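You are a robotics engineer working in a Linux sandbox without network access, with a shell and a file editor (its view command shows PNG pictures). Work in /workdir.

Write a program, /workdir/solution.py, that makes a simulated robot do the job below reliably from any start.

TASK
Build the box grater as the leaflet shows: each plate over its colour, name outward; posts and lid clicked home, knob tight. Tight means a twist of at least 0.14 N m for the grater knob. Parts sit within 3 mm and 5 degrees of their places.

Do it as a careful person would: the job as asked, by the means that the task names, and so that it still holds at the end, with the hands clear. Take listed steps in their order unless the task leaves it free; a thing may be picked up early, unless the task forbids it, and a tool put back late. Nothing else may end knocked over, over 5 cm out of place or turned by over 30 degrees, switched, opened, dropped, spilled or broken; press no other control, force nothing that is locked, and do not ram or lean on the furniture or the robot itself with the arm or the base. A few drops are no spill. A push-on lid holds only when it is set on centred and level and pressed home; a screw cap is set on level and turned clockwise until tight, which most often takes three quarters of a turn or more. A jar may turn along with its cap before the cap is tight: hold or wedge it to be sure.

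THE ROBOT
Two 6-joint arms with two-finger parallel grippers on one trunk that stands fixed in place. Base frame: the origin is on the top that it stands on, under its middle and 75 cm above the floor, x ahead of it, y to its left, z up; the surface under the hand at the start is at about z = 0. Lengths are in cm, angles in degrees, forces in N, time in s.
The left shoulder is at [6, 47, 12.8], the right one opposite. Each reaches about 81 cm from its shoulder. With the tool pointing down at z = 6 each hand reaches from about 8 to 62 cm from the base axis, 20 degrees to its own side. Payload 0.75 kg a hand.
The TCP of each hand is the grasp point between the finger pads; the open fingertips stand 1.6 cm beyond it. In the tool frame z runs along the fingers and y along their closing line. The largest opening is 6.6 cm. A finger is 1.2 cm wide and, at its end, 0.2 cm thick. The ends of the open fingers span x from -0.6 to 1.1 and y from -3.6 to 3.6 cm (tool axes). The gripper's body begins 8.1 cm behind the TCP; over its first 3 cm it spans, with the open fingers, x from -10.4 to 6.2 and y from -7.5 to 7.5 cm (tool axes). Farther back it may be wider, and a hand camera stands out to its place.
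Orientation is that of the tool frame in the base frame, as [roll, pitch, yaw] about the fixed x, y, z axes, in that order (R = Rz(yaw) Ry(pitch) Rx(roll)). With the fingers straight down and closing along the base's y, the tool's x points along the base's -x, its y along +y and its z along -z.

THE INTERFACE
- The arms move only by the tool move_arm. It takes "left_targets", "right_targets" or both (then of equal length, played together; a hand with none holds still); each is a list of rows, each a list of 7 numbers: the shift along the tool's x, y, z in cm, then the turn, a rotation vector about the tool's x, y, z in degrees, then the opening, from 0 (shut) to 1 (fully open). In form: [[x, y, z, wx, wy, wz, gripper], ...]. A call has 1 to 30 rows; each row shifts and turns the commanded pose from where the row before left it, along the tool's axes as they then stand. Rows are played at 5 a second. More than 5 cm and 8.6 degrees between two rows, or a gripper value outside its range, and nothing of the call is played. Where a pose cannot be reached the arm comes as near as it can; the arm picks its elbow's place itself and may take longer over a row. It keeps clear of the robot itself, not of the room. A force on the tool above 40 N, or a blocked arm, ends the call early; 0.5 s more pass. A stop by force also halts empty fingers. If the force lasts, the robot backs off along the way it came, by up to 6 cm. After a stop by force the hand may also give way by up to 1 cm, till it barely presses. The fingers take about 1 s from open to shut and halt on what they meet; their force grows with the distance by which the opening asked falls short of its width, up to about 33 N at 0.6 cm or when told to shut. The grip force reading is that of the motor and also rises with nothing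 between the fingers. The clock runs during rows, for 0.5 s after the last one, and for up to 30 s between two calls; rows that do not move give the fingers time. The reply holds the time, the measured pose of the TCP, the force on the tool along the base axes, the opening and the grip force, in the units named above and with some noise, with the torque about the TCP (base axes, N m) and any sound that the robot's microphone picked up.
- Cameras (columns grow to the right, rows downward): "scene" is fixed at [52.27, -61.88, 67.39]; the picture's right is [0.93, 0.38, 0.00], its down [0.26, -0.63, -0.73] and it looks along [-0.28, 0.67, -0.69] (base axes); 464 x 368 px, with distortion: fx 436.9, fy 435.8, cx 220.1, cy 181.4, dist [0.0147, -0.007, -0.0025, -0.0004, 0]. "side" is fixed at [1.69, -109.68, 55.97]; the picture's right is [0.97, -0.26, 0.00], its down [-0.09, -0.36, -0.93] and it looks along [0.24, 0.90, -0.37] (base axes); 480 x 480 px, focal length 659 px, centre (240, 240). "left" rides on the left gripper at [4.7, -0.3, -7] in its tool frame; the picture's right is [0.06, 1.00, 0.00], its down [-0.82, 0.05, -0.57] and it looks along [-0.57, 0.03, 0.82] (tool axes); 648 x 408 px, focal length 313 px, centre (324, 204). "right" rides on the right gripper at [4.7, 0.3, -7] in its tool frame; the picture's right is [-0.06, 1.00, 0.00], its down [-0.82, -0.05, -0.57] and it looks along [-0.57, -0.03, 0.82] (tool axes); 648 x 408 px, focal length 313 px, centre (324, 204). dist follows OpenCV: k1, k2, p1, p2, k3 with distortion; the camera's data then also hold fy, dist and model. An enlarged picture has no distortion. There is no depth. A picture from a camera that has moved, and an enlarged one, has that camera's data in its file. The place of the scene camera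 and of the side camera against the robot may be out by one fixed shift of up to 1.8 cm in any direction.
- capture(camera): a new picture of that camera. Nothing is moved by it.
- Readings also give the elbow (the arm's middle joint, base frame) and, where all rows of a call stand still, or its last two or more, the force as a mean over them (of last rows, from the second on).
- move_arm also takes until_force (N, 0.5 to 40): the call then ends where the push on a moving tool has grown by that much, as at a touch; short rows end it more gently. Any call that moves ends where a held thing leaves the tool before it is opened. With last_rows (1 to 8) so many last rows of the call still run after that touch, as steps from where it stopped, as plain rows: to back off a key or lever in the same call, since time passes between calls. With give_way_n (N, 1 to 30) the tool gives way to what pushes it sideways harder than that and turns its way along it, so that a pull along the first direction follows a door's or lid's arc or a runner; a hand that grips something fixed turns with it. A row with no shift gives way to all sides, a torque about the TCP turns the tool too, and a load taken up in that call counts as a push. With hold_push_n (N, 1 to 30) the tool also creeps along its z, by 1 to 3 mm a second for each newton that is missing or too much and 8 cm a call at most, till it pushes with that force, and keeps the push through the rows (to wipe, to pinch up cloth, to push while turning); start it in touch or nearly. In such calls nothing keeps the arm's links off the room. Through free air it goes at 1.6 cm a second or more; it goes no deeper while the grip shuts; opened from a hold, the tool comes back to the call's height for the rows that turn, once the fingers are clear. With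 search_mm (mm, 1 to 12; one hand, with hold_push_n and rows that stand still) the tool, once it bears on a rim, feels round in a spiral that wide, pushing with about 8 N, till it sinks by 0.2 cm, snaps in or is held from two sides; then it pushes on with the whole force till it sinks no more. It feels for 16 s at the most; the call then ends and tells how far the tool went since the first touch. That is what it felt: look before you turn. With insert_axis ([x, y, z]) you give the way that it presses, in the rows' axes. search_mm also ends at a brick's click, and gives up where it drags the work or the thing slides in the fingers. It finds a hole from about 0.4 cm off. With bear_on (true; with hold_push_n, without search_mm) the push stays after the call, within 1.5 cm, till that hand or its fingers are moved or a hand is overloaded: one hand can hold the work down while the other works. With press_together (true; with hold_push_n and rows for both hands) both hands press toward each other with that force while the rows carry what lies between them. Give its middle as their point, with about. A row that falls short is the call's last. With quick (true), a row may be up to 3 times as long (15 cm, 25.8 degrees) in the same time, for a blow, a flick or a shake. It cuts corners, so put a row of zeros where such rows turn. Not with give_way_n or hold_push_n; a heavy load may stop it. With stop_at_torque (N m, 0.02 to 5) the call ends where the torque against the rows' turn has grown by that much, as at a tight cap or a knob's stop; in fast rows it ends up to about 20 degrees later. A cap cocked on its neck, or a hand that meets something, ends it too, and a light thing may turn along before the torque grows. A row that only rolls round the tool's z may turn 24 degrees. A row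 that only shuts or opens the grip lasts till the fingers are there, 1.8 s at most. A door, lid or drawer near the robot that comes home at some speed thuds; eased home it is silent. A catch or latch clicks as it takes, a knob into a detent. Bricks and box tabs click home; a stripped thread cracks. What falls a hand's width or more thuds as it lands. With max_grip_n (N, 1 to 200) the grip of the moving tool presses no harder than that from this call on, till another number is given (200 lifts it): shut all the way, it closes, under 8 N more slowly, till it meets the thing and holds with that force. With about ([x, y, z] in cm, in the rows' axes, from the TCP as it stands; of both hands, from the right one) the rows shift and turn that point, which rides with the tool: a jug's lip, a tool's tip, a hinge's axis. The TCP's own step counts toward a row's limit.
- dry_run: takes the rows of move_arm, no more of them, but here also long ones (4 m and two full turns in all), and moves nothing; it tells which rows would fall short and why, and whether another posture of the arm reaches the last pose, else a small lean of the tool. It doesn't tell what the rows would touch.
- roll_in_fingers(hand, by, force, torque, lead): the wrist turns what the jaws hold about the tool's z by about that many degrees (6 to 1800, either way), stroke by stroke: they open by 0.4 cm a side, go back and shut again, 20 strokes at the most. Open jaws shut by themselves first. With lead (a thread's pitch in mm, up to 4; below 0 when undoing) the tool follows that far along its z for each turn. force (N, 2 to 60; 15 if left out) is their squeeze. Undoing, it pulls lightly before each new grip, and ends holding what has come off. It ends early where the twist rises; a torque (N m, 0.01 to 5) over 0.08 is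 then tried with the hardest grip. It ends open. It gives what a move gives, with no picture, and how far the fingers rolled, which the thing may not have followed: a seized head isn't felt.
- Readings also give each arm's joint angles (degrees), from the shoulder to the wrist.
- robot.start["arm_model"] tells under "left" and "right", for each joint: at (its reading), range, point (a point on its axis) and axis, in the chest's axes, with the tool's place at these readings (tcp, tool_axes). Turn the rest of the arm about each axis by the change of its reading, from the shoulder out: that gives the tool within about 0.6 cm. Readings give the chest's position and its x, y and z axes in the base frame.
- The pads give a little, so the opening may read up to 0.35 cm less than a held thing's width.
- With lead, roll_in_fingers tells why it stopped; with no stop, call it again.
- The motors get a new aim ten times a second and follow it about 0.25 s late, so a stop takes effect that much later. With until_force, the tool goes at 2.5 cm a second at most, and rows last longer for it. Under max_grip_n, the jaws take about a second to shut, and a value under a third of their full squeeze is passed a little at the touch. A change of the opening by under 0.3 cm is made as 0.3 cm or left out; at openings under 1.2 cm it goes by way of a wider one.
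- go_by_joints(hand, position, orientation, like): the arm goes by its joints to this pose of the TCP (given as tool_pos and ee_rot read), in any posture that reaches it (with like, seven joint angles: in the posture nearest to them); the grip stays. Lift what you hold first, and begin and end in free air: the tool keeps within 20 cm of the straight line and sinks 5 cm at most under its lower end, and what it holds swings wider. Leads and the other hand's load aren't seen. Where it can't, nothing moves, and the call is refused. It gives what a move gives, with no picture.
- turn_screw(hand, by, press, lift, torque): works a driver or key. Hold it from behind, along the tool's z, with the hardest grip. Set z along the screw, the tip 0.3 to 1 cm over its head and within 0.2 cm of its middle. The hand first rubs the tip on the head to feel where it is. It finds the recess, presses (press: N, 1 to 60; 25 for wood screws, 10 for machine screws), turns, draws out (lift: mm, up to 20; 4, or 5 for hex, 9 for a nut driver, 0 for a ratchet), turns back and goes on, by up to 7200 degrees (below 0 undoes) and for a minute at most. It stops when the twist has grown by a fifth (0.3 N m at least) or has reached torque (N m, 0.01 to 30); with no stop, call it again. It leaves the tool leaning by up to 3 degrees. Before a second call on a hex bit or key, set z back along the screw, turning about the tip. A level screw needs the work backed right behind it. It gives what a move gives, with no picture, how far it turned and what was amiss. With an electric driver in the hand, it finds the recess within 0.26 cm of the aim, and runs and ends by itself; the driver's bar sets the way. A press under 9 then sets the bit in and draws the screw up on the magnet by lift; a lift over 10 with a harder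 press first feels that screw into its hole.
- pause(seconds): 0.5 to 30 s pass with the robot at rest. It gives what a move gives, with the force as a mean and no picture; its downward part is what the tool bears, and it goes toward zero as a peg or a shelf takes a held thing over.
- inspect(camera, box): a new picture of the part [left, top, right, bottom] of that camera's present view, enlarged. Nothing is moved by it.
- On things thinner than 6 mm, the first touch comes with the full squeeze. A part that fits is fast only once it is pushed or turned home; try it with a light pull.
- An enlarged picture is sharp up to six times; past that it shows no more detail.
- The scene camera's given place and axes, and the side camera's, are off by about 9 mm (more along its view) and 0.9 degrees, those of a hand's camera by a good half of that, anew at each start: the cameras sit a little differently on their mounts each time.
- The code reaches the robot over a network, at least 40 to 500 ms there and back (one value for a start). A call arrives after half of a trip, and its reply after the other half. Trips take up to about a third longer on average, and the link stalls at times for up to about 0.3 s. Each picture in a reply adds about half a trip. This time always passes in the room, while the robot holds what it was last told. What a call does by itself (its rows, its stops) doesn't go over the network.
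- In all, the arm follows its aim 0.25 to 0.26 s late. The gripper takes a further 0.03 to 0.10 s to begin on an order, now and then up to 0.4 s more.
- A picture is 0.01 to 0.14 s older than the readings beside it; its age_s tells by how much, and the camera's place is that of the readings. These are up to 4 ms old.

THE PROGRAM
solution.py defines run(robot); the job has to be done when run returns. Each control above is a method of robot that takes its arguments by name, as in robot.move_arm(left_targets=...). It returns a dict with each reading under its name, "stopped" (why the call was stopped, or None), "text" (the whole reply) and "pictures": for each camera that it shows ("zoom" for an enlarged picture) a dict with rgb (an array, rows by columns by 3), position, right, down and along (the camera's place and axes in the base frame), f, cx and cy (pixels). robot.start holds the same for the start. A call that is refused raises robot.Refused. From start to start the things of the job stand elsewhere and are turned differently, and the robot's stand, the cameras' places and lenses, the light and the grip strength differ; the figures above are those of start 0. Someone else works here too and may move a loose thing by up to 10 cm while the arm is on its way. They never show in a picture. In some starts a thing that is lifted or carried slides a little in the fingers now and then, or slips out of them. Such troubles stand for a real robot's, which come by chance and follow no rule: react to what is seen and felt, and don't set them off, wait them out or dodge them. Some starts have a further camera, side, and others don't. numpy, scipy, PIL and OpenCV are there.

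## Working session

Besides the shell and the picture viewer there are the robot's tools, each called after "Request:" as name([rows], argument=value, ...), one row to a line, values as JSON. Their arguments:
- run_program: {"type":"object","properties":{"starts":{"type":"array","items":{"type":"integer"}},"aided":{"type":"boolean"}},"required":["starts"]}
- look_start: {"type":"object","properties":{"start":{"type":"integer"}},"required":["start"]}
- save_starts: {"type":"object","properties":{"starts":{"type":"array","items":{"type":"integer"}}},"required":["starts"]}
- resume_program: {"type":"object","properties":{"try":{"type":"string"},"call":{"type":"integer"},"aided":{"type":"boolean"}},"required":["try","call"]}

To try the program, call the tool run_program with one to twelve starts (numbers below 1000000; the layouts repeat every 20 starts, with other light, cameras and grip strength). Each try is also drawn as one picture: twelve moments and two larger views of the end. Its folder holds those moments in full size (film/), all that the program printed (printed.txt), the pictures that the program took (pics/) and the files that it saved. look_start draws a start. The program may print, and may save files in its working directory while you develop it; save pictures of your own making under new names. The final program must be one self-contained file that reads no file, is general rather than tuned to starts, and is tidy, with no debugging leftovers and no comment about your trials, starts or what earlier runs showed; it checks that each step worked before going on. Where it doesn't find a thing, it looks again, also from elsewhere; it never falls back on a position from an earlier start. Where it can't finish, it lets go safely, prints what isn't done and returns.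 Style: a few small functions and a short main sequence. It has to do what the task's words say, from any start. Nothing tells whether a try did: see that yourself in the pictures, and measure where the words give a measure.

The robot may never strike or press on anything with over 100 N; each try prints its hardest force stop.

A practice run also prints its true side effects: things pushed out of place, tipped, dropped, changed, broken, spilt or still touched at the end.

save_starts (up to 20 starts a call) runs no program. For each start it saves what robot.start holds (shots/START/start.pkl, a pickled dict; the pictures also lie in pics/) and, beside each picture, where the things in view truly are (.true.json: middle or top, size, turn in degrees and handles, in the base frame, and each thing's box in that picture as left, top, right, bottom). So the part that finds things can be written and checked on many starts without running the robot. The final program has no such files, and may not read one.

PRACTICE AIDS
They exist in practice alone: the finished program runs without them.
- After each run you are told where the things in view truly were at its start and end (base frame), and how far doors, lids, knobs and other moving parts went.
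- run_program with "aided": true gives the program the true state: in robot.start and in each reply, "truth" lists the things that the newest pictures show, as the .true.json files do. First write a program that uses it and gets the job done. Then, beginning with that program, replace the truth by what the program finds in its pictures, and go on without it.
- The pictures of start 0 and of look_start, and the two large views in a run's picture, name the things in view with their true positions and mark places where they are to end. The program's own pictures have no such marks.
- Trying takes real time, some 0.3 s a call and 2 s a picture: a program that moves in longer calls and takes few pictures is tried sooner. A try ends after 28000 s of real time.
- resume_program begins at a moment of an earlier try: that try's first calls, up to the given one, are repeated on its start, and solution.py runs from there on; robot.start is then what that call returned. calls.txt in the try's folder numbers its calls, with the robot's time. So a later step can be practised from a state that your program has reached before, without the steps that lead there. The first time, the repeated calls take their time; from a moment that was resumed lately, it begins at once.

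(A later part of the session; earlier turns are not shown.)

```bash
cd /workdir; cat src/c_vision.py; cat src/b_parts.py
```

```text
# ---------------------------------------------------------------- vision

# For each colour: its hue, the hue's shift in glare, its width, and the least saturation.
HUES = {'blue': (216, -6, 20, .45), 'yellow': (39, 15, 10, .57), 'red': (358, 3, 13, .45),
        'orange': (20, 15, 10, .62), 'green': (112, 0, 35, .15)}
Fit = namedtuple('Fit', 'T cov share count')


class View:
    """A picture with its camera's pose C and the solids of the hands that may be in it."""

    def __init__(self, picture, C, screens):
        self.rgb, self.f, self.C, self.screens = picture['rgb'], picture['f'], C, screens
        self.centre = np.array([picture['cx'], picture['cy']]) - .5
        self.size = np.array(self.rgb.shape[1::-1])
        self.even = np.sqrt(self.rgb.astype(np.float32) + 4)
        soft = cv2.GaussianBlur(self.rgb.astype(np.float32) / 255, (0, 0), 1)
        self.hsv = np.moveaxis(cv2.cvtColor(soft, cv2.COLOR_RGB2HSV), -1, 0)

    def pixel(self, points):
        x = (points - self.C[:3, 3]) @ self.C[:3, :3]
        return x[..., :2] / np.maximum(x[..., 2:], .5) * self.f + self.centre

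    def inside(self, u):
        return ((u > 2) & (u < self.size - 3)).all(-1)

    def read(self, layer, u, *depth):
        column, row = np.moveaxis(np.rint(u).clip(0, self.size - 1).astype(int), -1, 0)
        return layer[(row, column, *depth)] * self.inside(u)

    def colour(self, name):
        """For each pixel, from 0 to 1, how well it has that colour."""
        H, S, V = self.hsv
        if name == 'any':
            return np.full_like(V, .5)
        if name == 'dark':
            return np.clip(1.8 - 3 * V, 0, 1)
        if name == 'grey':
            return np.clip(2 - 5 * S, 0, 1) * np.clip(6 * V - .3, 0, 1)
        (hue, shift, width, least), glare = HUES[name], np.clip(5 * V / V.max() - 3.7, 0, 1)
        return (np.exp(-(((H - hue - shift * glare + 180) % 360 - 180) / width) ** 4)
                * np.clip((S + .15 * glare - least) * 8 + .5, 0, 1) * np.clip(6.4 * V - .5, 0, 1))

    def lines(self):
        """For six directions, how much better than its surroundings each pixel lies on such an edge."""
        dy, dx = np.gradient(cv2.GaussianBlur(self.even, (0, 0), 1), axis=(0, 1))
        across = np.stack([norm(dy * np.cos(a) - dx * np.sin(a), axis=2) for a in np.arange(6) * np.pi / 6], -1)
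        edge = np.maximum(across - np.roll(across, 3, 2), 0).astype(np.float32) ** 2
        near = cv2.GaussianBlur(cv2.dilate(edge / (edge + .06), np.ones((3, 3))), (0, 0), 1.2)
        return near - .6 * cv2.GaussianBlur(near, (0, 0), 12)

    def unscreened(self, others):
        """For each pixel, whether it shows none of the hands and none of the other solids."""
        u = lattice(range(4, self.size[0], 8), range(4, self.size[1], 8), [0])[:, :2]
        rays = apply(self.C, 80 * np.column_stack([(u - self.centre) / self.f, np.ones(len(u))]))
        free = ~hidden(rays, self.C[:3, 3], self.screens + others).reshape(-1, len(range(4, self.size[1], 8))).T
        return cv2.resize(free.astype(np.float32), tuple(self.size.tolist()))


def visible(shape, view, T, others=()):
    """The shape's pieces of edge that the view shows."""
    eye = apply(inv(T), view.C[:3, 3])
    edges = shape.outline(eye)
    u = view.pixel(apply(T, edges))
    edges = edges[view.inside(u).all(1) & (norm(u[:, 1] - u[:, 0], axis=1) > 3)]
    for f in (.15, .85):
        points = edges[:, 0] * f + edges[:, 1] * (1 - f)
        screened = hidden(apply(T, points), view.C[:3, 3], [*others, *view.screens])
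        edges = edges[~screened & ~hidden(points, eye, shape.solids)]
    return edges


def trace(shape, view, T, cov, others, keep=6):
    """For each visible piece of edge: how a motion shifts it, and offsets, strengths and noise of edges near it."""
    edges = visible(shape, view, T, others)
    if not len(edges):
        return np.zeros((0, 6)), np.zeros((0, keep)), np.zeros((0, keep)), np.zeros(0)
    middle = edges.mean(1)
    ray = middle - apply(inv(T), view.C[:3, 3])
    normal = np.cross(edges[:, 1] - edges[:, 0], ray)
    normal /= norm(normal, axis=1, keepdims=True)
    J, pixel = np.column_stack([normal, np.radians(np.cross(middle, normal))]), norm(ray, axis=1) / view.f
    reach = 3 * np.sqrt((J @ cov * J).sum(1)) + .08 + 2 * pixel
    step = max(.7 * pixel.mean(), reach.max() / 60)
    offsets = np.arange(-reach.max() - 4 * step, reach.max() + 4 * step, step)
    along = np.linspace(edges[:, 0], edges[:, 1], 11, axis=1)[:, 1:-1]
    u = view.pixel(apply(T, along[:, :, None] + offsets[:, None] * normal[:, None, None])).astype(np.float32)
    blur = max(.8, .8 * step / pixel.mean(), .015 / pixel.mean())
    strip = cv2.remap(cv2.GaussianBlur(view.even, (0, 0), blur), u.reshape(-1, len(offsets), 2), None,
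                      cv2.INTER_LINEAR, borderMode=cv2.BORDER_REPLICATE).reshape(len(edges), 9, -1, 3).mean(1)
    slope = norm(strip[:, 2:] - strip[:, :-2], axis=2) * blur * pixel.mean() / step
    a, b, c, offsets = slope[:, :-2], slope[:, 1:-1], slope[:, 2:], offsets[2:-2]
    strength = b ** 2 / (b ** 2 + .09) * np.sqrt(b / (b + .6)) * ((b > a) & (b >= c) & (abs(offsets) < reach[:, None]))
    peak = offsets + step * np.clip(.5 * (a - c) / np.minimum(a - 2 * b + c, -1e-6), -1, 1)
    best = np.argsort(-strength, 1)[:, :keep]
    return J, np.take_along_axis(peak, best, 1), np.take_along_axis(strength, best, 1), np.maximum(.03, .7 * pixel)


def fit(shape, views, T, cov, others=(), scales=(1, .25, .06, 0)):
    """The pose near T at which the shape's edges lie on those of the views, and the share of them that do."""
    rng, x, weight = np.random.default_rng(0), np.zeros(6), inv(cov)
    for scale in scales:
        here, search = T @ pose(x[:3], x[3:]), cov * scale ** 2
        J, peak, strength, noise = map(np.concatenate, zip(*[trace(shape, v, here, search, others) for v in views]))
        if len(J) < 8:
            return Fit(T, cov, 0, len(J))
        spread = np.sqrt((J @ search * J).sum(1))

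        def agree(moves, width):
            return strength * np.exp(-.5 * ((peak - (moves @ J.T)[..., None]) / width[:, None]) ** 2)

        def score(moves, width):
            return agree(moves, width).max(2).sum(1) - .25 * ((moves + x) @ weight * (moves + x)).sum(1)

        moves = np.vstack([np.zeros(6), rng.multivariate_normal(np.zeros(6), 1.3 * search, int(4000 * scale))])
        moves = moves[np.r_[0, np.argsort(-score(moves, np.hypot(noise, .15 * spread)))[:60]]]
        for blur in (.2, .15, .1, .07, .05, .03, .02, .01, 0, 0):
            width = np.hypot(noise, blur * spread)
            pull = agree(moves, 1.5 * width) ** 2
            pull /= (pull.sum(2, keepdims=True) + .02) * 2 * width[:, None] ** 2
            covs = inv((pull.sum(2)[:, None] * J.T) @ J + weight)
            moves = np.einsum('mjk,mk->mj', covs, (pull * peak).sum(2) @ J - weight @ x)
        best = score(moves, np.hypot(1.5 * noise, .05 * spread)).argmax()
        x = unpose(pose(x[:3], x[3:]) @ pose(moves[best, :3], moves[best, 3:]))
    share = (agree(moves[best], 1.5 * noise).max(1) > .2).mean()
    return Fit(T @ pose(x[:3], x[3:]), covs[best], share, len(J))


def tint(part, view, free, T):
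    """How well the free pixels have the part's colours where the pose puts them."""
    return np.mean([view.read(view.colour(name) * free, view.pixel(apply(T, points))).mean()
                    for points, name in part.marks])


def name_forward(view, T):
    """A plate's pose, turned so that its x axis leaves the face with the pale name label, and whether that is seen."""
    side = np.sign(apply(inv(T), view.C[:3, 3])[0])
    patches = [lattice([.6 * side], ys, [11.6, 12, 12.4]) for ys in (np.arange(-2, 2.1, .2), [-2.9, -2.7, 2.7, 2.9])]
    label, beside = (np.median(view.read(view.hsv[1], view.pixel(apply(T, patch)))) for patch in patches)
    named = label < .75 * beside
    return T @ spin(0 if named == (side > 0) else 180), named


def guesses(part, view, free, spot, reach, count):
    """The likeliest resting poses of the part around a spot, by its colours and edges."""
    rests = part.rests if part.last is None else part.rests + part.falls
    shifts = lattice(*[np.arange(-reach, reach + .1, .5)] * 2, [0]) + [*spot[:2], 0]
    shifts[:, 0] = shifts[:, 0].clip(3, 56)
    lines, scores = view.lines() * free[..., None], []
    layers = [cv2.GaussianBlur(view.colour(name), (0, 0), 1.5) * free for _, name in part.marks]
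    for rest in rests:
        eye = apply(inv(rest), view.C[:3, 3] - shifts.mean(0))
        edges = part.shape.outline(eye)
        edges = edges[~hidden(edges.mean(1), eye, part.shape.solids)]
        edges = edges[np.linspace(0, len(edges) - 1, 60).astype(int)]
        a, b = (view.pixel(apply(rest, edges[:, k]) + shifts[:, None]) for k in (0, 1))
        direction = np.rint(np.arctan2(*(b - a).T[::-1]).T * 6 / np.pi).astype(int) % 6
        colours = [view.read(layer, view.pixel(apply(rest, points) + shifts[:, None])).mean(1)
                   for layer, (points, _) in zip(layers, part.marks)]
        scores.append(2 * view.read(lines, (a + b) / 2, direction).mean(1) + np.mean(colours, 0))
    scores, probes, found = np.array(scores), np.vstack([ZERO, 2 * part.middle]), []
    for k, n in zip(*np.unravel_index(np.argsort(-scores, None)[:3000], scores.shape)):
        T = pose(shifts[n]) @ rests[k]
        if len(found) < count and all(norm(apply(T, probes) - apply(other, probes)) > 2 for other in found):
            found.append(T)
    return found


# ---------------------------------------------------------------- the parts

def loop(points):
    return list(zip(points, np.roll(points, -1, 0)))


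def rect(hx, hy, z, x=0, y=0):
    return loop([(x - hx, y - hy, z), (x + hx, y - hy, z), (x + hx, y + hy, z), (x - hx, y + hy, z)])


def ring(radius, z, n=16):
    return loop([apply(spin(360 * k / n), [1.013 * radius, 0, z]) for k in range(n)])


def uprights(edges, z):
    return [(a, (a[0], a[1], z)) for a, _ in edges]


def fourfold(edges):
    return [apply(spin(90 * k), edge) for k in range(4) for edge in edges]


class Shape:
    """Edges to look for, solids that hide them, round stretches on the z axis, and solids to keep clear of."""

    def __init__(self, edges, solids, bulk, drums=(), piece=2.0):
        cuts = [np.linspace(a, b, int(np.ceil(norm(b - a) / piece)) + 1) for a, b in np.array(edges, float)]
        self.edges = np.array([pair for cut in cuts for pair in zip(cut, cut[1:])])
        self.solids, self.bulk, self.drums = solids + [drum(*d) for d in drums], bulk, drums

    def outline(self, eye):
        """The edges, with the flanks that the round stretches show to the eye."""
        far, azimuth = np.hypot(*eye[:2]), np.degrees(np.arctan2(eye[1], eye[0]))
        flanks = [apply(spin(azimuth + side * np.degrees(np.arccos(r / far))), [(r, 0, z), (r, 0, (z0 + z1) / 2)])
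                  for r, z0, z1 in self.drums if r < far for side in (-1, 1) for z in (z0, z1)]
        return np.array([*self.edges, *flanks])

    def plus(self, other, T):
        """This shape with another one standing on it."""
        drums = [*self.drums, *[(r, z0 + T[2, 3], z1 + T[2, 3]) for r, z0, z1 in other.drums]]
        return Shape([*self.edges, *apply(T, other.edges)], self.solids + placed(other.solids, T),
                     self.bulk + placed(other.bulk, T), drums)


RIB = [(.9, -.3, 16), (.5, -.3, 16), (.5, .3, 16), (.9, .3, 16), (.9, .9, 16), (.3, .9, 16)]
BASE = Shape(rect(6.6, 6.6, 2.95) + rect(3.02, 3.02, 2.95)
             + fourfold(rect(.94, .94, 2.95, 4.5, 4.5) + [rect(.65, 2.8, 3.02, 5.96)[k] for k in (0, 2, 3)]
                        + [((6.6, y, 2.9), (6.6, y, .4)) for y in (-2.8, 2.8, 6.58)]),
             [block(6.58, 6.58, 0, 2.95)], [block(6.6, 6.6, 0, 3)])
POST = Shape(fourfold([((.88, .88, 0), (.88, .88, 16)), ((.88, -.88, .04), (.88, .88, .04)), *zip(RIB, RIB[1:])]
                      + [((.9, y, 1.6), (.9, y, 16)) for y in (-.3, .3)] + [((.88, -.88, 1.58), (.88, .88, 1.58))]),
             [block(.5, .5, 0, 16), block(.87, .87, .05, 1.6)]
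             + [block(.28, .28, 0, 16, x, y) for x, y in product((-.59, .59), repeat=2)],
             [block(.9, .9, 0, 16)], piece=1.6)
LABEL = [(.59, -2.33, 11.42), (.59, 2.33, 11.42), (.59, 2.33, 12.58), (.59, -2.33, 12.58)]
PLATE = Shape(rect(.57, 3.22, 12.97) + uprights(rect(.57, 3.22, 12.97), 11.2) + rect(.58, 3.22, 11.2) + loop(LABEL)
              + rect(.18, 3.93, .02) + uprights(rect(.18, 3.93, .02), 12.9) + rect(.18, 3.15, .82)[1::2]
              + rect(.18, .33, 12.95, 0, -3.6) + rect(.18, .33, 12.95, 0, 3.6),
              [block(.56, 3.2, 11.22, 12.95), block(.17, 3.92, .03, 12.9)], [block(.6, 3.95, 0, 13)], piece=1.6)
LID = Shape(rect(5.77, 5.77, 1.28) + rect(5.79, 5.79, .02) + uprights(rect(5.78, 5.78, 1.28), 0)
            + ring(1.3, 1.32) + ring(1.3, 2.97) + ring(1.17, 3.1) + ring(.34, 4.3, 8),
            [block(5.75, 5.75, .03, 1.26)], [block(5.8, 5.8, 0, 1.3), block(1.3, 1.3, 1.3, 4.3)],
            [(1.3, 1.3, 2.95), (.4, 3.1, 4.25)])
KNOB = Shape(ring(.55, 0, 8) + ring(1.3, .02) + ring(1.3, 1.25) + ring(2.35, 1.9) + ring(2.35, 3.35) + ring(1.85, 3.8),
             [drum(1.85, 2, 3.78)], [block(2.4, 2.4, 0, 3.8)], [(1.3, .03, 1.25), (2.35, 1.93, 3.33)])
POST_SLOTS = [pose([0, y, .8]) for y in (7.5, 2.5, -2.5, -7.5)]
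POST_RACK = Shape(rect(2, 10, 2.8), [block(1.95, 9.95, 0, 2.75)], [])
for slot in POST_SLOTS:
    POST_RACK = POST_RACK.plus(POST, slot)

SIDES = ['blue', 'yellow', 'red', 'orange']     # the base's colours, anticlockwise from its x axis
SQUARE = (0, 90, 180, 270)
Grasp = namedtuple('Grasp', 'T width')


class Part:
    """A thing to find and handle. T is its pose, or None while that is unknown; held, its pose in the hand.

    marks: points on it with their colour; body: points that fill it; turns: its symmetries;
    rests: ways in which it may stand; falls: ways in which it may lie after a fall;
    grasps: holds that can put it in place; spares: holds that can only pass it on.
    """

    def __init__(self, name, shape, marks, body, rests, falls=(), turns=(0,), grasps=(), spares=(), girth=1.4):
        self.name, self.shape, self.marks, self.turns = name, shape, marks, [spin(a) for a in turns]
        self.rests, self.falls, self.grasps, self.spares = rests, list(falls), list(grasps), list(spares)
        self.balls = np.column_stack([body, np.full(len(body), girth)])
        self.middle, self.T, self.last, self.held, self.tried = np.mean(body, 0), None, None, None, []


def grasps(height, width, azimuths, tilts, short=0, y=0):
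    return [Grasp(back(hand([0, y, height], a, t), short), width) for t in tilts for a in azimuths]


def turned(T, azimuths):
    return [spin(a) @ T for a in azimuths]


def lying(middle, height, tilts, step):
    """Poses of a part that has tipped over, with that point of its axis at this height."""
    tipped = [pose([0, 0, height], [0, tilt, 0]) @ pose([0, 0, -middle]) for tilt in tilts]
    return [P for T in tipped for P in turned(T, range(0, 360, step))]


def new_base():
    marks = [(apply(spin(a), lattice([5.6, 6.3], [-2, 0, 2], [3])), colour) for a, colour in zip(SQUARE, SIDES)]
    marks.append((np.concatenate([apply(spin(a), lattice([4.2], [-3.3, -2, 0, 2], [3])) for a in SQUARE]), 'dark'))
    return Part('base', BASE, marks, lattice([-6, 6], [-6, 6], [0, 3]), turned(pose(), range(0, 360, 6)),
                grasps=[Grasp(spin(a) @ hand([4.8, 0, 3], b, 0), 3.6) for a in SQUARE for b in (90, 270)])


def new_post_rack():
    return Part('post rack', POST_RACK, [(lattice([-1.5, 1.5], [-9, -5, 0, 5, 9], [2.8]), 'grey')],
                lattice([0], [-8, 8], [2, 16]), turned(pose(), range(-30, 31, 3)))


def new_post():
    body = lattice([0], [0], range(1, 16, 2))
    return Part('post', POST, [(body, 'any')], body, turned(pose([0, 0, .8]), range(0, 90, 10)),
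                lying(8, 1.3, [90], 4) + lying(8, 3.3, [90], 4), SQUARE,
                grasps(5.5, 1.8, SQUARE, (55, 50, 60)) + grasps(8.5, 1.8, SQUARE, (40, 25))
                + grasps(5.5, 1.8, SQUARE, (60, 70), .9) + grasps(8.5, 1.8, SQUARE, (60, 70), .9),
                [g for z in (13, 10, 2) for g in grasps(z, 1.8, SQUARE, (90, 70, 110), .8)])


def new_plate(colour):
    top, flanks = lattice([-.3, .3], [-2.8, -1, 1, 2.8], [12.9]), lattice([0], [-3.5, 3.5], [5, 7, 9, 11])
    pinches = [Grasp(hand([0, y, 11.9], a, 90) @ spin(b) @ pose(turn=[0, lean, 0]) @ pose([0, 0, -1.55]), 2.1)
               for lean in (0, -20, 20, -35, 35) for y in (-2.2, 2.2) for a in (0, 180) for b in (90, 270)]
    rims = [g for z in (2, 6) for a, y in ((90, 3), (270, -3)) for g in grasps(z, .4, [a], [90], y=y)]
    return Part(colour + ' plate', PLATE, [(top, colour), (flanks, colour)],
                lattice([0], [-2.8, 0, 2.8], [1, 3.7, 6.5, 9.2, 12]), turned(pose([0, 0, .8]), range(150, 211, 5)),
                lying(6.5, .8, [90], 6) + lying(6.5, 3.5, [90, 60, 30], 12), [0],
                grasps(12, 1.2, (270, 90), (10, 15, 20, 25, 30, 0)), pinches + grasps(.8, .4, (90, 270), [180]) + rims)


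def new_lid():
    spots = [-4.8, -1.6, 1.6, 4.8]
    return Part('lid', LID, [(lattice(spots, spots, [1.3]), 'dark')], lattice(spots, spots, [.7]),
                turned(pose([0, 0, .6]), range(0, 90, 4)), lying(0, 2, [15], 12) + lying(1.3, 2.6, [180, 155], 12),
                SQUARE, grasps(3.05, 2.6, range(0, 360, 15), (45, 35, 25)),
                [Grasp(spin(a) @ hand([5.2, 0, .65], 0, 90) @ spin(b), 1.3) for a in SQUARE for b in (90, 270)])


def new_knob():
    spots = [-1.3, 0, 1.3]
    return Part('knob', KNOB, [(lattice(spots, spots, [2.6]), 'green')], lattice([0], [0], [1.5, 2.3]),
                [pose([0, 0, .4]), pose([0, 0, 4.2], [180, 0, 0])], lying(2.6, 2.7, [90, 55], 20), range(0, 360, 20),
                grasps(3, 4.7, range(0, 360, 30), (45, 30, 0)),
                grasps(1.9, 4.7, range(0, 360, 30), (180, 160, 140)) + grasps(2.6, 4.7, range(0, 360, 30), [90]), 2.4)
```

```bash
cd /workdir; cat src/e_find.py; cat dev/t19.py; cat dev/off.py; ls dev
```

```text
# ---------------------------------------------------------------- finding things

TABLE = lattice([19, 41], [-44, -22, 0, 22, 44], [0])      # spots whose views cover what the arms can reach


def match(cell, part, views, T, spread):
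    return fit(part.shape, views, T, doubt(spread, pose(part.middle)), cell.screens(part))


def lose(part, reason):
    part.last, part.T = part.T, None
    raise Trouble(reason)


def find(cell, part, view, spot, reach=14, count=6, also=()):
    """The part's pose where the picture shows it around a spot, else None."""
    twins = [p for p in cell.parts if p.name == part.name and p is not part and p.T is not None]
    free = view.unscreened([s for p in twins for s in placed(p.shape.bulk, p.T)])
    spread = [.5, .5, .5, 3, 3, 4] if part.last is None else [.8, .8, .8, 6, 6, 6]
    fits = [match(cell, part, [view], T, spread) for T in [*also, *guesses(part, view, free, spot, reach, count)]]
    score, k = max((f.share * min(1, f.count / 30) * tint(part, view, free, f.T), k) for k, f in enumerate(fits))
    return fits[k].T if score > .25 else None


def confirm(cell, part, view, spread=(.5, .5, .4, 2, 2, 3), share=.65):
    """Takes the part's pose anew from a picture that should show it."""
    seen = match(cell, part, [view], part.T, spread)
    if seen.share < share:
        lose(part, f'the {part.name} is not where it was')
    part.T = seen.T


def free_arm(cell, spot):
    """The nearest empty hand; the other one makes room for it."""
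    arm = min((a for a in cell.arms if not a.part), key=lambda a: norm(a.shoulder - spot))
    cell.park(arm.mate)
    return arm


def examine(cell, arm, part, T):
    """Takes a closer look at a part that seems to be at that pose, and a second one at a plate that shows no name."""
    middle, part.T, found = apply(T, part.middle), T, None
    with suppress(Trouble):
        for swing in (45, 130):
            view = cell.look(arm, apply(T, part.shape.edges[:, 0]), 180 + swing * arm.sign, 20, 28, part, 25)
            T = find(cell, part, view, middle, 6, 4, [T])
            if T is None or norm(apply(T, part.middle) - middle) > 3.5:
                break
            part.T, named = name_forward(view, T) if part.shape is PLATE else (T, True)
            confirm(cell, part, view, [.2, .2, .2, 1, 1, 1], .65 if abs(T[2, 2]) > .98 else .8)
            found = lift(part.T, max(0, -apply(part.T, part.shape.edges)[..., 2].min()))
            if named:
                break
    part.T = found


def search(cell, parts, middle):
    """Looks for the parts around a spot, then all over the table."""
    for spot in [np.array([*middle[:2], 0]), *sorted(TABLE, key=lambda spot: norm(spot - middle))]:
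        missing = [part for part in parts if part.T is None]
        if not missing:
            return
        arm = free_arm(cell, spot)
        with suppress(Trouble):
            view = cell.look(arm, spot + lattice([-9, 9], [-9, 9], [2]), 180 + 30 * arm.sign, 0, 44, margin=300)
            for part in missing:
                T = find(cell, part, view, spot)
                if T is not None:
                    examine(cell, free_arm(cell, T[:3, 3]), part, T)
    for part in parts:
        if part.T is None:
            raise Trouble(f'the {part.name} is not to be found')


def find_again(cell, part):
    """Looks for a part that has gone missing, first where it was."""
    examine(cell, free_arm(cell, part.last[:3, 3]), part, part.last)
    search(cell, [part], apply(part.last, part.middle))


def calibrate(cell):
    """Both hands look at the base from all sides, which tells how their joints and cameras are really set."""
    base, sights = cell.grater, []
    for arm, views in ((cell.right, [(170, 0), (150, 15), (225, 25), (285, 25), (310, 5), (240, -5)]),
                       (cell.left, [(150, 15), (110, 40), (75, 45), (40, 20), (95, 5)])):
        cell.park(arm.mate)
        for azimuth, tilt in views:
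            view = cell.look(arm, apply(base.T, base.balls[:, :3]), azimuth, tilt, 31, base, 30)
            T = find(cell, base, view, base.T[:3, 3], 5, 2)
            seen = match(cell, base, [view], base.T if T is None else T, [.2, .2, .4, 2, 2, 2])
            if seen.share > .8:
                weight = np.linalg.cholesky(inv(seen.cov + doubt([.03, .03, .03, .06, .06, .06]))).T
                sights.append((cell.arms.index(arm), arm.read, inv(view.C) @ seen.T, weight))

    def misfit(x):
        settings, B = x[3:].reshape(2, 4, 3), spin(x[2], [*x[:2], 0])
        eyes = [cell.arms[k].tool(q + settings[k, :2].ravel()) @ cell.arms[k].given_mount @ pose(*settings[k, 2:])
                for k, q, _, _ in sights]
        return np.concatenate([x[3:] / np.tile([1, .4, .4, 2, 2, 3] + [.4] * 6, 2)]
                              + [weight @ unpose(inv(eye @ T) @ B) for eye, (_, _, T, weight) in zip(eyes, sights)])

    best = least_squares(misfit, np.r_[unpose(base.T)[[0, 1, 5]], np.zeros(24)], loss='soft_l1', f_scale=2)
    if (abs(best.fun[24:]).reshape(-1, 6).max(1) < 8).sum() < 9:
        lose(base, 'the views of the base do not agree')
    for arm, settings in zip(cell.arms, best.x[3:].reshape(2, 4, 3)):
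        arm.zero, arm.mount = settings[:2].ravel(), arm.given_mount @ pose(*settings[2:])
    base.T = spin(best.x[2], [*best.x[:2], 0])


def find_base(cell):
    search(cell, [cell.grater], (cell.left.T + cell.right.T)[:3, 3] / 2)
    cell.grater.T = flat(cell.grater.T)
    calibrate(cell)


def survey(cell):
    """Finds the parts to either side of the base, and from them the boards and the leaflet's stand."""
    middle = cell.grater.T[:3, 3]
    rack, lid, knob = new_post_rack(), new_lid(), new_knob()
    plates = {colour: new_plate(colour) for colour in SIDES}
    cell.parts, cell.boards = [cell.grater, rack, lid, knob, *plates.values()], []
    search(cell, [rack, lid], middle + [2, 22, 0])
    search(cell, [knob], middle + [2, 34, 0])
    cell.boards = [block(40, 20, 0, 2.8, middle[0], middle[1] - 28)]      # the plates' feet are hidden in their rack
    search(cell, plates.values(), middle + [2, -18, 0])
    row = flat(plates['blue'].T)
    row[:2, 3] = np.mean([plate.T[:2, 3] for plate in plates.values()], 0)
    cell.boards = (placed([block(11.5, 5, 0, 2.8), block(13, 12, 0, .8, 0, 4)], row)
                   + placed([block(2, 10, 0, 2.8), block(13, 12, 0, .8, -8.5)], flat(rack.T)))
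    cell.fixtures = cell.boards + [np.vstack([block(30, 60, 0, 27, 70), [-.81, 0, .59, .81 * (rack.T[0, 3] + 5.5)]])]
    posts = [new_post() for _ in POST_SLOTS]
    for post, slot in zip(posts, POST_SLOTS):
        post.T = flat(rack.T) @ slot
    cell.parts[1:2] = posts
    return posts, plates, lid, knob


import re,glob,sys,numpy as np
np.set_printoptions(precision=2,suppress=True,linewidth=200)
for b in sys.argv[1:]:
  D={}
  for f in sorted(glob.glob(f'/workdir/runs/{b}_*/log.txt')):
    who=None
    for l in open(f):
        m=re.search(r'fit (measure|align) (\w+) \[([\d, ]+)\]',l)
        if m: who=m.groups()
        m=re.search(r'  held \[(.*)\]',l)
        if m:
            x=np.array(m.group(1).split(),float); D.setdefault(who[:2],[]).append(x)
            if np.linalg.norm(x[:3])>.9 or np.linalg.norm(x[3:])>5: print('  ',f.split('/')[-2],who,x)
  for k,v in sorted(D.items()): print(b,k,len(v),np.percentile(np.abs(v),90,axis=0))
import sys; sys.path.insert(0,'/workdir/dev')
from main import *
import pickle,glob
np.set_printoptions(precision=2, suppress=True, linewidth=200)
def load(run,n):
    f=glob.glob(f'/workdir/runs/{run}/v{n:03d}.pkl')[0]; p,C,s=pickle.load(open(f,'rb')); p['rgb']=cv2.imdecode(p['rgb'],1); v=View(p,C,s); v.n=n; return v
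def overlay(v, shape, T, others=(), im=None, col=(255,0,255)):
    im = np.ascontiguousarray(v.rgb[..., ::-1]) if im is None else im; E = visible(shape, v, T, others)
    for a, b in (v.pixel(apply(T, E)) * 16 if len(E) else []):
        cv2.line(im, tuple(a.astype(int)), tuple(b.astype(int)), col, 1, cv2.LINE_AA, 4)
    return im
def sheet(ims,cols=2,out='/workdir/dev/m1.png',scale=1):
    ims=[cv2.resize(i,(int(648*scale),int(408*scale)),interpolation=cv2.INTER_AREA) for i in ims]; ims+=[0*ims[0]]*(-len(ims)%cols)
    cv2.imwrite(out,np.vstack([np.hstack(ims[k:k+cols]) for k in range(0,len(ims),cols)]))
if __name__=='__main__':
    ims=[]
    for a in sys.argv[2:]:
        if ':' in a: run,a=a.split(':')
        o=sorted(glob.glob(f'/workdir/runs/{run}/o{int(a.rstrip("r")):03d}*.jpg')) if not a.endswith('r') else []
        ims+=[cv2.imread(f) for f in o] or [np.ascontiguousarray(load(run,int(a.rstrip('r'))).rgb[...,::-1])]
    c=int(sys.argv[1]); sheet(ims,c,scale=min(1,2.4/c))
import types,time
_m=sys.modules['sol']=types.ModuleType('sol')
for _c in (Arm, Cell, Part, Shape, Grasp, Fit): setattr(_m,_c.__name__,_c)
def state(run,st):
    c=Cell.__new__(Cell); c.__dict__,res,n=pickle.load(open(glob.glob(f'/workdir/runs/{run}/s{st:02d}.pkl')[0],'rb'))
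    for p in c.parts[1:]:
        new = new_plate(p.name.split()[0]) if 'plate' in p.name else new_post() if p.name == 'post' else new_lid() if p.name == 'lid' else new_knob()
        p.__dict__ = dict(new.__dict__, T=p.T, last=p.last, held=p.held)
    return c,res
__pycache__
build.py
drop.py
dropped.py
e1.py
e2.py
e3.py
e4.py
e5.py
e6.py
e7.py
e8.py
e9.py
ed.py
err.pkl
hooks.py
job.py
kin.py
lg
lib.py
m1.png
m2.png
main.py
meas.py
mont.py
mot.py
off.py
only_survey.py
plot.py
probe.py
s1_1.pkl
stop.py
t1.py
t10.py
t11.py
t12.py
t13.py
t14.py
t15.py
t16.py
t17.pkl
t17.py
t18.pkl
t18.py
t19.py
t2.py
t20.py
t3.py
t4.py
t5.py
t6.py
t7.py
t8.py
t9.py
tab.py
vis.py
```

```bash
cd /workdir; cat dev/hooks.py; cat dev/drop.py; cat dev/lg; cat src/a_geometry.py; grep -n "TROUBLE\|Trouble" runs/057_start0/log.txt | head -30
```

```text
# ================================================================ development hooks
import pickle as _pk, time as _tm, sys as _sys
np.set_printoptions(precision=2, suppress=True, linewidth=200)
_log = open('log.txt', 'w'); _N = {'pic': 0, 'call': 0, 'step': 0, 't': 0}
def say(*a, loud=False):
    print(f"[{_N['call']} {_N['t']:.0f}s]", *a, file=_log, flush=True)
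    if loud: print(f"[{_N['call']} {_N['t']:.0f}s]", *a, flush=True)
class _Robot:
    def __init__(s, r): s.r = r; s.start = r.start; s.Refused = r.Refused
    def __getattr__(s, name):
        if name.startswith('__'): raise AttributeError(name)
        def call(**k):
            out = getattr(s.r, name)(**k); _N['call'] += 1; _N['t'] = out.get('time', _N['t'])
            for a in ('left', 'right'): _N[a] = out.get(a + '_gripper_force', _N.get(a))
            x = [l[:260] for l in out['text'].split('\n') if not l.startswith(('left_', 'right_', 'chest', 'time', 'stops so', 'hardest press', 'head pan', 'left joints', 'right joints'))]
            if name in ('move_arm', 'go_by_joints') and (x or out['stopped']): say('   !', x)
            return out
        return call
_NAMES = {id(BASE): 'base', id(POST): 'post', id(PLATE): 'plate', id(LID): 'lid', id(KNOB): 'knob', id(POST_RACK): 'rack'}
def overlay(v, shape, T, others=()):
    im = np.ascontiguousarray(v.rgb[..., ::-1]); E = visible(shape, v, T, others)
    for a, b in (v.pixel(apply(T, E)) * 16 if len(E) else []):
        cv2.line(im, tuple(a.astype(int)), tuple(b.astype(int)), (255, 0, 255), 1, cv2.LINE_AA, 4)
    return im
_fit, _snap, _find, _attempt, _run, _tap, _push, _take, _rec, _ls = fit, Arm.snap, find, attempt, run, tap, push, take, recover, least_squares
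def snap(self, *a, **k):
    v = _snap(self, *a, **k); _N['pic'] += 1; v.n = _N['pic']
    _pk.dump(({'rgb': cv2.imencode('.png', v.rgb)[1], 'f': v.f, 'cx': v.centre[0] + .5, 'cy': v.centre[1] + .5}, v.C, v.screens), open(f'v{v.n:03d}.pkl', 'wb')); return v
Arm.snap = snap
def fit(shape, views, T, cov, others=(), **k):
    F = _fit(shape, views, T, cov, others, **k); who = _sys._getframe(1).f_code.co_name
    f = _sys._getframe(1)
    while f.f_code.co_name in ('match', 'held_fit', 'trial', '<listcomp>'): f = f.f_back
    who = f.f_code.co_name
    if who != 'find':
        name = _NAMES.get(id(shape), 'grater'); say('  fit', who, name, [v.n for v in views], unpose(inv(T) @ F.T), round(F.share, 2), F.count, 'at', F.T[:3, 3])
        for v in views if who not in ('measure', 'align') else (): cv2.imwrite(f'o{v.n:03d}_{who}_{name}.jpg', overlay(v, shape, F.T, others), [1, 88])
    return F
def find(cell, part, view, spot, *a):
    t = _tm.process_time(); T = _find(cell, part, view, spot, *a)
    say('  find', part.name, view.n, spot, None if T is None else unpose(T), round(_tm.process_time() - t, 1)); return T
def least_squares(*a, **k):
    r = _ls(*a, **k); say('cal', r.x, abs(r.fun[24:]).reshape(-1, 6).max(1)); return r
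def push(arm, steps):
    _push(arm, steps); say('  push', unpose(inv(steps[-1][0]) @ arm.T @ arm.part.held), steps[-1][1][2], 'z', round((arm.T @ arm.part.held)[2, 3], 2))
def take(cell, arm, part, grasp):
    T = part.T @ grasp.T; say(' take', part.name, arm.side, 'z', T[:3, 2], 'x', T[:3, 0]); _take(cell, arm, part, grasp); say('  gap', arm.gap, 'grip', _N.get(arm.side))
_roll = Arm.roll
def roll(self, angle, pace, **how):
    try: _roll(self, angle, pace, **how)
    finally: say('  roll', round(self.q[5]), self.twist, self.T[:3, 3])
Arm.roll = roll
def attempt(cell, step, *args):
    if step is press_again:
        if _RESUME and _N['step'] < _RESUME[1]: return
        return _attempt(cell, step)
    _N['step'] += 1; name = getattr(args[0], 'name', '') if args else ''
    if _RESUME and _N['step'] < _RESUME[1]: return _RESULTS.get(_N['step'])
    say('STEP', _N['step'], step.__name__, name); _save(cell)
    def wrapped(cell, *args):
        robots = [a.robot for a in cell.arms]
        try: return step(cell, *args)
        except Exception as e:
            say('TROUBLE', step.__name__, name, repr(e)[:160], loud=True); raise
    _RESULTS[_N['step']] = _attempt(cell, wrapped, *args); return _RESULTS[_N['step']]
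_RESUME, _RESULTS = None, {}
_mod = _sys.modules['sol'] = type(_sys)('sol')
for _c in (Arm, Cell, Part, Shape, Grasp, Fit): _c.__module__ = 'sol'; setattr(_mod, _c.__name__, _c)
def _save(cell):
    r = cell.left.robot
    for a in cell.arms: a.robot = None
    _pk.dump((cell.__dict__, _RESULTS, dict(_N)), open(f"s{_N['step']:02d}.pkl", 'wb'))
    for a in cell.arms: a.robot = r
_init = Cell.__init__
def _cell(self, robot):
    if not _RESUME: return _init(self, robot)
    self.__dict__, res, n = _pk.load(open(f'/workdir/runs/{_RESUME[0]}/s{_RESUME[1]:02d}.pkl', 'rb')); _RESULTS.update(res); _N.update(n, step=0)
    self.__dict__.setdefault('sounds', set()); self.__dict__.setdefault('tops', [])
    for a in self.arms: a.robot = robot; a.sounds = self.sounds
    for p in self.parts[1:]:
        new = new_plate(p.name.split()[0]) if 'plate' in p.name else new_post() if p.name == 'post' else new_lid() if p.name == 'lid' else new_knob()
        p.__dict__ = dict(new.__dict__, T=p.T, last=p.last, held=p.held)
Cell.__init__ = _cell
_name = name_forward
def name_forward(view, T):
    side = np.sign(apply(inv(T), view.C[:3, 3])[0])
    say('  name', side, [np.median(view.read(view.hsv[1], view.pixel(apply(T, lattice([.6 * side], ys, [11.6, 12, 12.4]))))).round(2) for ys in (np.arange(-2, 2.1, .2), [-2.9, -2.7, 2.7, 2.9])])
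    return _name(view, T)
_hover = hover
def hover(cell, arm, T):
    say('  poke', arm.side, apply(T, FINGERTIP), 'z', T[:3, 2]); _hover(cell, arm, T)
_guide = Arm.guide
def guide(self, steps, tip=ZERO):
    try: _guide(self, steps, tip)
    finally:
        if _sys._getframe(1).f_code.co_name in ('press', 'enter_post', 'tighten', 'shove'): say('  guide', steps[-1][1][2], apply(self.T, tip) - apply(steps[-1][0], tip))
Arm.guide = guide
def recover(cell):
    try: _rec(cell)
    except Exception as e:
        say('TROUBLE in recover', repr(e)[:160], loud=True); raise
_hf = held_fit
def held_fit(cell, arm, views, spread):
    before = arm.part.held
    try: _hf(cell, arm, views, spread)
    finally:
        say('  held', unpose(arm.part.held @ inv(before)))
        for v in views: cv2.imwrite(f'o{v.n:03d}_held.jpg', overlay(v, arm.part.shape, arm.T @ arm.part.held, cell.screens()), [1, 88])
def run(robot):
    t = _tm.time()
    try: _run(_Robot(robot))
    finally: say('END real', round(_tm.time() - t), 'cpu', round(_tm.process_time()), loud=True)
_play, _armed, _left = Arm.play, {}, {}
_rng = np.random.default_rng(int(_tm.time() * 1000) % 2 ** 31)
_rise = rise
def rise(cell, arm):
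    part = arm.part
    if _left.setdefault(id(part), int(_rng.random() < _DROPS[part.name.split()[-1]])) > 0:
        _left[id(part)] -= 1; _armed[arm.side] = int(_rng.integers(6, 19))
    _rise(cell, arm)
def play(self, rows, **how):
    n = _armed.get(self.side)
    if n is None or not self.part: return _play(self, rows, **how)
    if n >= len(rows):
        _armed[self.side] = max(1, n - len(rows)); return _play(self, rows, **how)
    del _armed[self.side]; _play(self, rows[:n], **how)
    say('DROP', self.part.name, unpose(self.T @ self.part.held), loud=True); self.grip(self.gap + .9); self.grip(0); self.aim = None
    raise Trouble('dropped on purpose')
Arm.play = play
_DROPS = dict(post=.2, plate=.2, lid=.4, knob=.7)
#!/bin/bash
# lg run from to
grep -v "hardest press of base, trunk or arm so far: [0-9]* N'\]$" /workdir/runs/$1/log.txt | awk -v a=$2 -v b=$3 '{n=substr($1,2)+0; if(n>=a&&n<=b)print}' | sed 's/  */ /g' | cut -c1-${4:-190}
"""Builds the box grater in the leaflet's order: posts, plates, lid, knob.

The hand cameras find each part by matching a model of its edges. One hand carries the part
while the other looks at it over its place; it is then eased in, pressed home and checked.
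Lengths are in cm, angles in degrees, forces in N; poses are 4 x 4 matrices.
"""
import re
from collections import namedtuple
from contextlib import suppress
from itertools import product, takewhile
from operator import itemgetter

import cv2
import numpy as np
from numpy.linalg import inv, norm
from scipy.optimize import least_squares
from scipy.spatial import ConvexHull
from scipy.spatial.transform import Rotation


class Trouble(Exception):
    """A step did not go as meant."""


# ---------------------------------------------------------------- geometry

ZERO = np.zeros(3)
DOWN = np.array([0, 0, -1.0])
first = itemgetter(0)


def rot(turn):
    return cv2.Rodrigues(np.radians(np.asarray(turn, float)))[0]


def pose(shift=ZERO, turn=ZERO):
    T = np.eye(4)
    T[:3, :3], T[:3, 3] = rot(turn), shift
    return T


def unpose(T):
    """The shift and the rotation vector of a pose, as six numbers."""
    return np.concatenate([T[:3, 3], np.degrees(cv2.Rodrigues(T[:3, :3])[0][:, 0])])


def spin(angle, shift=ZERO):
    return pose(shift, [0, 0, angle])


def lift(T, height):
    return pose([0, 0, height]) @ T


def back(T, distance):
    return T @ pose([0, 0, -distance])


def flat(T):
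    """The pose set level on the table."""
    return spin(np.degrees(np.arctan2(T[1, 0] - T[0, 1], T[0, 0] + T[1, 1])), [*T[:2, 3], 0])


def hand(point, azimuth, tilt):
    """A tool pose at a point: fingers down, the hand leaning by tilt toward its camera's azimuth."""
    return spin(azimuth, point) @ pose(turn=[0, tilt, 0]) @ np.diag([1, -1, -1, 1])


def apply(T, points):
    return np.asarray(points, float) @ T[:3, :3].T + T[:3, 3]


def lattice(xs, ys, zs):
    return np.array(list(product(xs, ys, zs)), float)


def between(A, B, n):
    step = unpose(inv(A) @ B)
    return [A @ pose(step[:3] * f, step[3:] * f) for f in np.arange(1, n + 1) / n]


def doubt(spread, at=np.eye(4)):
    """The covariance of a small motion with these spreads along and about the axes of a frame."""
    R = at[:3, :3]
    A = np.block([[R, np.radians(np.cross(at[:3, 3], R.T).T)], [0 * R, R]])
    return A @ np.diag(np.square(spread)) @ A.T


# A solid is convex: an array of planes, all of them negative inside it.

def block(hx, hy, z0, z1, x=0, y=0):
    return np.array([[1, 0, 0, -x - hx], [-1, 0, 0, x - hx], [0, 1, 0, -y - hy],
                     [0, -1, 0, y - hy], [0, 0, 1, -z1], [0, 0, -1, z0]], float)


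def drum(radius, z0, z1):
    sides = [[np.cos(a), np.sin(a), 0, -.96 * radius] for a in np.arange(12) * np.pi / 6]
    return np.array(sides + [[0, 0, 1, -z1], [0, 0, -1, z0]])


def hull(points):
    return np.unique(ConvexHull(points).equations.round(6), axis=0)


def placed(solids, T):
    return [planes @ inv(T) for planes in solids]


def hidden(points, eye, solids, grow=-.01):
    """Which points a solid hides from the eye."""
    out = np.zeros(len(points), bool)
    for planes in solids:
        slope = (eye - points) @ planes[:, :3].T + 1e-9
        cut = (grow - points @ planes[:, :3].T - planes[:, 3]) / slope
        out |= np.where(slope < 0, cut, 0).max(1).clip(0) < np.where(slope > 0, cut, 1).min(1).clip(None, 1)
    return out


def room(balls, solids):
    """The least distance of balls (x, y, z, radius) from solids."""
    planes, starts = np.concatenate(solids), np.cumsum([0] + [len(s) for s in solids[:-1]])
    return (np.maximum.reduceat(balls[:, :3] @ planes[:, :3].T + planes[:, 3], starts, 1) - balls[:, 3:]).min()


def apart(a, b):
    """The least distance between two sets of balls."""
    return (norm(a[:, None, :3] - b[:, :3], axis=2) - a[:, None, 3] - b[:, 3]).min()


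def moved(balls, T):
    return np.column_stack([apply(T, balls[:, :3]), balls[:, 3]])


197:[245 550s] TROUBLE install red plate Trouble('the red plate is not over its place')
216:[253 571s] TROUBLE install red plate Trouble('the red plate is not over its place')
262:[307 676s] TROUBLE install knob Trouble('dropped on purpose')
277:[332 738s] TROUBLE install knob Trouble('no hand can take the knob')
280:[334 742s] TROUBLE install knob Trouble('no hand can take the knob')
283:[336 746s] TROUBLE install knob Trouble('no hand can take the knob')
286:[338 751s] TROUBLE install knob Trouble('no hand can take the knob')
289:[340 755s] TROUBLE install knob Trouble('no hand can take the knob')
292:[342 759s] TROUBLE install knob Trouble('no hand can take the knob')
295:[344 763s] TROUBLE install knob Trouble('no hand can take the knob')
298:[346 767s] TROUBLE install knob Trouble('no hand can take the knob')
301:[348 771s] TROUBLE install knob Trouble('no hand can take the knob')
```

```bash
cd /workdir; dev/lg 057_start0 228 262 170; echo; grep -n "TROUBLE" runs/057_start2/log.txt runs/057_start9/log.txt | head -20
```

```text
[231 516s] fit confirm plate [58] [ 0.18 0.17 0.07 1.43 -0.82 -0.42] 1.0 30 at [30.19 -7.05 3.18]
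[231 516s] STEP 11 install red plate
[231 516s] take red plate right z [ 0.05 0.18 -0.98] x [ 0.04 -0.98 -0.18]
[233 521s] fit confirm plate [59] [ 0.21 0.48 0.24 1.7 -0.35 -0.78] 1.0 44 at [ 37.37 -29.51 0.85]
[236 526s] gap 1.08 grip 32.9
[239 533s] fit measure plate [60] [-0.07 0.17 -0.32 0.48 0.06 -0.35] 0.96 48 at [ 26.06 -11.68 20. ]
[239 533s] fit measure plate [60] [-0.07 0.14 -0.33 0.39 0.1 -0.35] 0.96 48 at [ 26.07 -11.64 19.98]
[239 533s] fit measure plate [60] [-0.08 0.2 -0.31 0.6 0.13 -0.44] 0.98 48 at [ 26.07 -11.71 20. ]
[239 533s] fit measure plate [60] [ 0.05 1.2 -0.72 0.47 -0.46 -0.35] 0.89 35 at [25.94 -9.34 19.73]
[239 533s] fit measure plate [60] [ -0.09 -2.73 0.06 -13.08 0.16 -0.46] 0.98 48 at [ 26.08 -11.99 20.07]
[239 533s] fit measure plate [60] [-0.02 -0.7 1.03 -0.04 0.94 3.75] 0.71 28 at [25.96 -5.37 23.2 ]
[239 533s] fit measure plate [60] [-0.09 -0.17 -1.89 -0.44 0.24 -0.05] 0.77 43 at [ 26.1 -18.36 20.2 ]
[239 533s] held [ 0.12 -0.05 0.23 0.27 1.92 0.45]
[242 540s] fit watch grater [61] [ 0.02 0.08 -0.02 0.03 0.26 0.08] 0.99 140 at [ 30.39 -11.74 -0.02]
[244 545s] fit watch grater [62] [ 0.18 -0.06 -0.06 -0.18 0.3 -0.01] 0.97 226 at [ 30.55 -11.88 -0.06]
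[244 545s] fit align plate [61, 62] [ 0.54 -0.36 -0.06 -2.27 -0.39 0.2 ] 0.96 48 at [ 25.34 -11.18 18.29]
[244 545s] fit align plate [61, 62] [ 0.54 -0.36 -0.06 -2.31 -0.38 0.2 ] 0.96 48 at [ 25.34 -11.18 18.29]
[244 545s] fit align plate [61, 62] [ 0.54 -0.36 -0.06 -2.34 -0.35 0.2 ] 0.96 48 at [ 25.34 -11.18 18.29]
[244 545s] fit align plate [61, 62] [ 0.52 3. -0.51 12.22 -0.17 0.1 ] 0.96 54 at [ 25.35 -11.1 17.49]
[244 545s] fit align plate [61, 62] [-0.09 3.05 0.22 6.01 -0.02 0.07] 0.66 44 at [ 26.02 -17.63 19.79]
[244 545s] fit align plate [61, 62] [-0.19 3.49 -0.33 8.98 1.32 0.77] 0.6 52 at [26.01 -8.21 17.95]
[244 545s] fit align plate [61, 62] [-0.07 -0.15 -0.08 -8.62 0.08 -0.1 ] 0.7 44 at [ 26.03 -17.62 19.88]
[244 545s] held [ 0.34 0.49 0.82 -0.25 -2.78 -0.09]
[245 550s] TROUBLE install red plate Trouble('the red plate is not over its place')
[247 552s] fit measure plate [63] [ 0.19 -0.41 0.08 0.62 -0.47 -0.6 ] 0.64 28 at [ 25.04 -10.78 19.68]
[247 552s] fit measure plate [63] [ 0.2 -0.54 -0.91 -1.21 -0.14 0.31] 0.77 26 at [ 25.04 -10.59 18.7 ]
[247 552s] fit measure plate [63] [ 0.26 -0.15 -1.15 1.1 -0.35 0.68] 0.73 26 at [ 24.97 -10.97 18.44]
[247 552s] fit measure plate [63] [ 0.37 1.2 1.26 5.34 -1.55 -0.5 ] 0.76 34 at [24.85 -9.3 20.97]
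[247 552s] fit measure plate [63] [ 0.34 -2.96 -1.06 -10.25 -0.41 1.3 ] 0.75 24 at [ 24.92 -11.95 18.27]
[247 552s] fit measure plate [63] [0.07 0.5 0.27 2.21 0.36 0.19] 0.7 20 at [25.09 -5.19 21.51]
[247 552s] fit measure plate [63] [-0.11 0.21 0.8 -5.67 -0.06 0.57] 0.68 22 at [ 25.41 -17.66 21.96]
[247 552s] held [-0.12 0.17 0.94 -0.18 -1.21 -0.28]
[250 559s] fit watch grater [64] [ 0.01 0. -0.01 0.06 0.27 -0.05] 0.99 145 at [ 30.4 -11.73 -0.01]
[252 566s] fit watch grater [65] [ 0.19 -0.14 -0.08 -0.14 0.28 -0.08] 0.97 229 at [ 30.58 -11.88 -0.08]
[252 566s] fit align plate [64, 65] [-0.17 0.05 -0.48 0.87 0.6 -0.15] 0.68 50 at [ 26.17 -11.81 17.95]
[252 566s] fit align plate [64, 65] [-0.31 0.42 0.93 1.4 0.68 -0.38] 0.82 44 at [ 26.32 -12.17 19.37]
[252 566s] fit align plate [64, 65] [-0.29 0.4 1.73 1.47 0.6 -0.39] 1.0 42 at [ 26.3 -12.16 20.17]
[252 566s] fit align plate [64, 65] [-0.19 3.82 -0.39 14.73 0.89 0.09] 0.69 52 at [ 26.21 -11.69 17.54]
[252 566s] fit align plate [64, 65] [ -0.33 -3.63 1.44 -13.32 0.65 -0.69] 0.64 44 at [ 26.33 -11.53 19.37]
[252 566s] fit align plate [64, 65] [-0.3 0.36 1.18 -3.79 0.81 0.52] 0.62 52 at [26.23 -5.59 21.17]
[252 566s] fit align plate [64, 65] [-0.26 0.45 1.38 -4.51 1.15 -0.6 ] 0.57 35 at [ 26.32 -18.52 21.75]
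[252 566s] held [-0.21 -0.15 -1.72 0.65 1.47 0.29]
[253 571s] TROUBLE install red plate Trouble('the red plate is not over its place')
[256 574s] fit measure plate [66] [-0.04 -0.04 -0.08 0.21 -0.17 -0.2 ] 0.7 27 at [ 25.9 -11.72 20.28]
[256 574s] fit measure plate [66] [-0.03 0.85 0.75 2.02 -0. 0.62] 0.84 25 at [ 25.89 -12.61 21.12]
[256 574s] fit measure plate [66] [-0.44 0.32 0.01 1.67 -0.23 -0.02] 0.96 48 at [ 26.3 -12.08 20.38]
[256 574s] fit measure plate [66] [ 0.15 0.15 -0.73 -0.03 -0.61 0.71] 0.65 23 at [25.69 -8.5 20.01]
[256 574s] fit measure plate [66] [ -0.42 -2.57 0.34 -12.03 -0.3 -0.22] 0.98 43 at [ 26.3 -12.39 20.47]
[256 574s] fit measure plate [66] [-0.05 0.82 -0. -1.18 -0.25 1.21] 0.69 16 at [25.86 -6.25 21.56]
[256 574s] fit measure plate [66] [ -0.25 -1.33 1.09 -12.81 -0.35 -2.35] 0.81 27 at [ 26.15 -16.24 22.36]
[256 574s] held [-0.04 -0.49 0. -0.23 1.67 0.06]
[259 582s] fit watch grater [67] [-0.01 0.04 -0.02 0.05 0.3 -0.04] 1.0 141 at [ 30.4 -11.7 -0.02]
[261 587s] fit watch grater [68] [ 0.17 -0.14 -0.05 -0.17 0.31 -0. ] 0.95 222 at [ 30.57 -11.87 -0.05]
[261 587s] fit align plate [67, 68] [ 0.48 -0.31 -0.11 -1.37 -0.19 0.03] 1.0 48 at [ 25.59 -11.36 18.3 ]
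[261 587s] held [ 0.01 0.44 0.11 -0.19 -1.37 0.01]

runs/057_start2/log.txt:174:[192 434s] TROUBLE install blue plate Trouble('the plate sticks')
runs/057_start9/log.txt:87:[91 217s] TROUBLE install post Trouble('the post does not go in')
runs/057_start9/log.txt:116:[124 288s] TROUBLE install post Trouble('the post does not go in')
runs/057_start9/log.txt:124:[134 310s] TROUBLE install post Trouble('the post does not go in')
runs/057_start9/log.txt:178:[210 468s] TROUBLE install orange plate Trouble('dropped on purpose')
runs/057_start9/log.txt:247:[311 670s] TROUBLE install lid Trouble('dropped on purpose')
runs/057_start9/log.txt:251:[317 682s] TROUBLE install lid Trouble('no room for the hand')
runs/057_start9/log.txt:253:[319 687s] TROUBLE install lid Trouble('no room for the hand')
runs/057_start9/log.txt:255:[321 690s] TROUBLE install lid Trouble('no room for the hand')
runs/057_start9/log.txt:257:[323 693s] TROUBLE install lid Trouble('no room for the hand')
runs/057_start9/log.txt:259:[325 696s] TROUBLE install lid Trouble('no room for the hand')
runs/057_start9/log.txt:261:[327 699s] TROUBLE install lid Trouble('no room for the hand')
runs/057_start9/log.txt:263:[329 702s] TROUBLE install lid Trouble('no room for the hand')
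runs/057_start9/log.txt:265:[331 705s] TROUBLE install lid Trouble('no room for the hand')
runs/057_start9/log.txt:267:[333 708s] TROUBLE install lid Trouble('no room for the hand')
```

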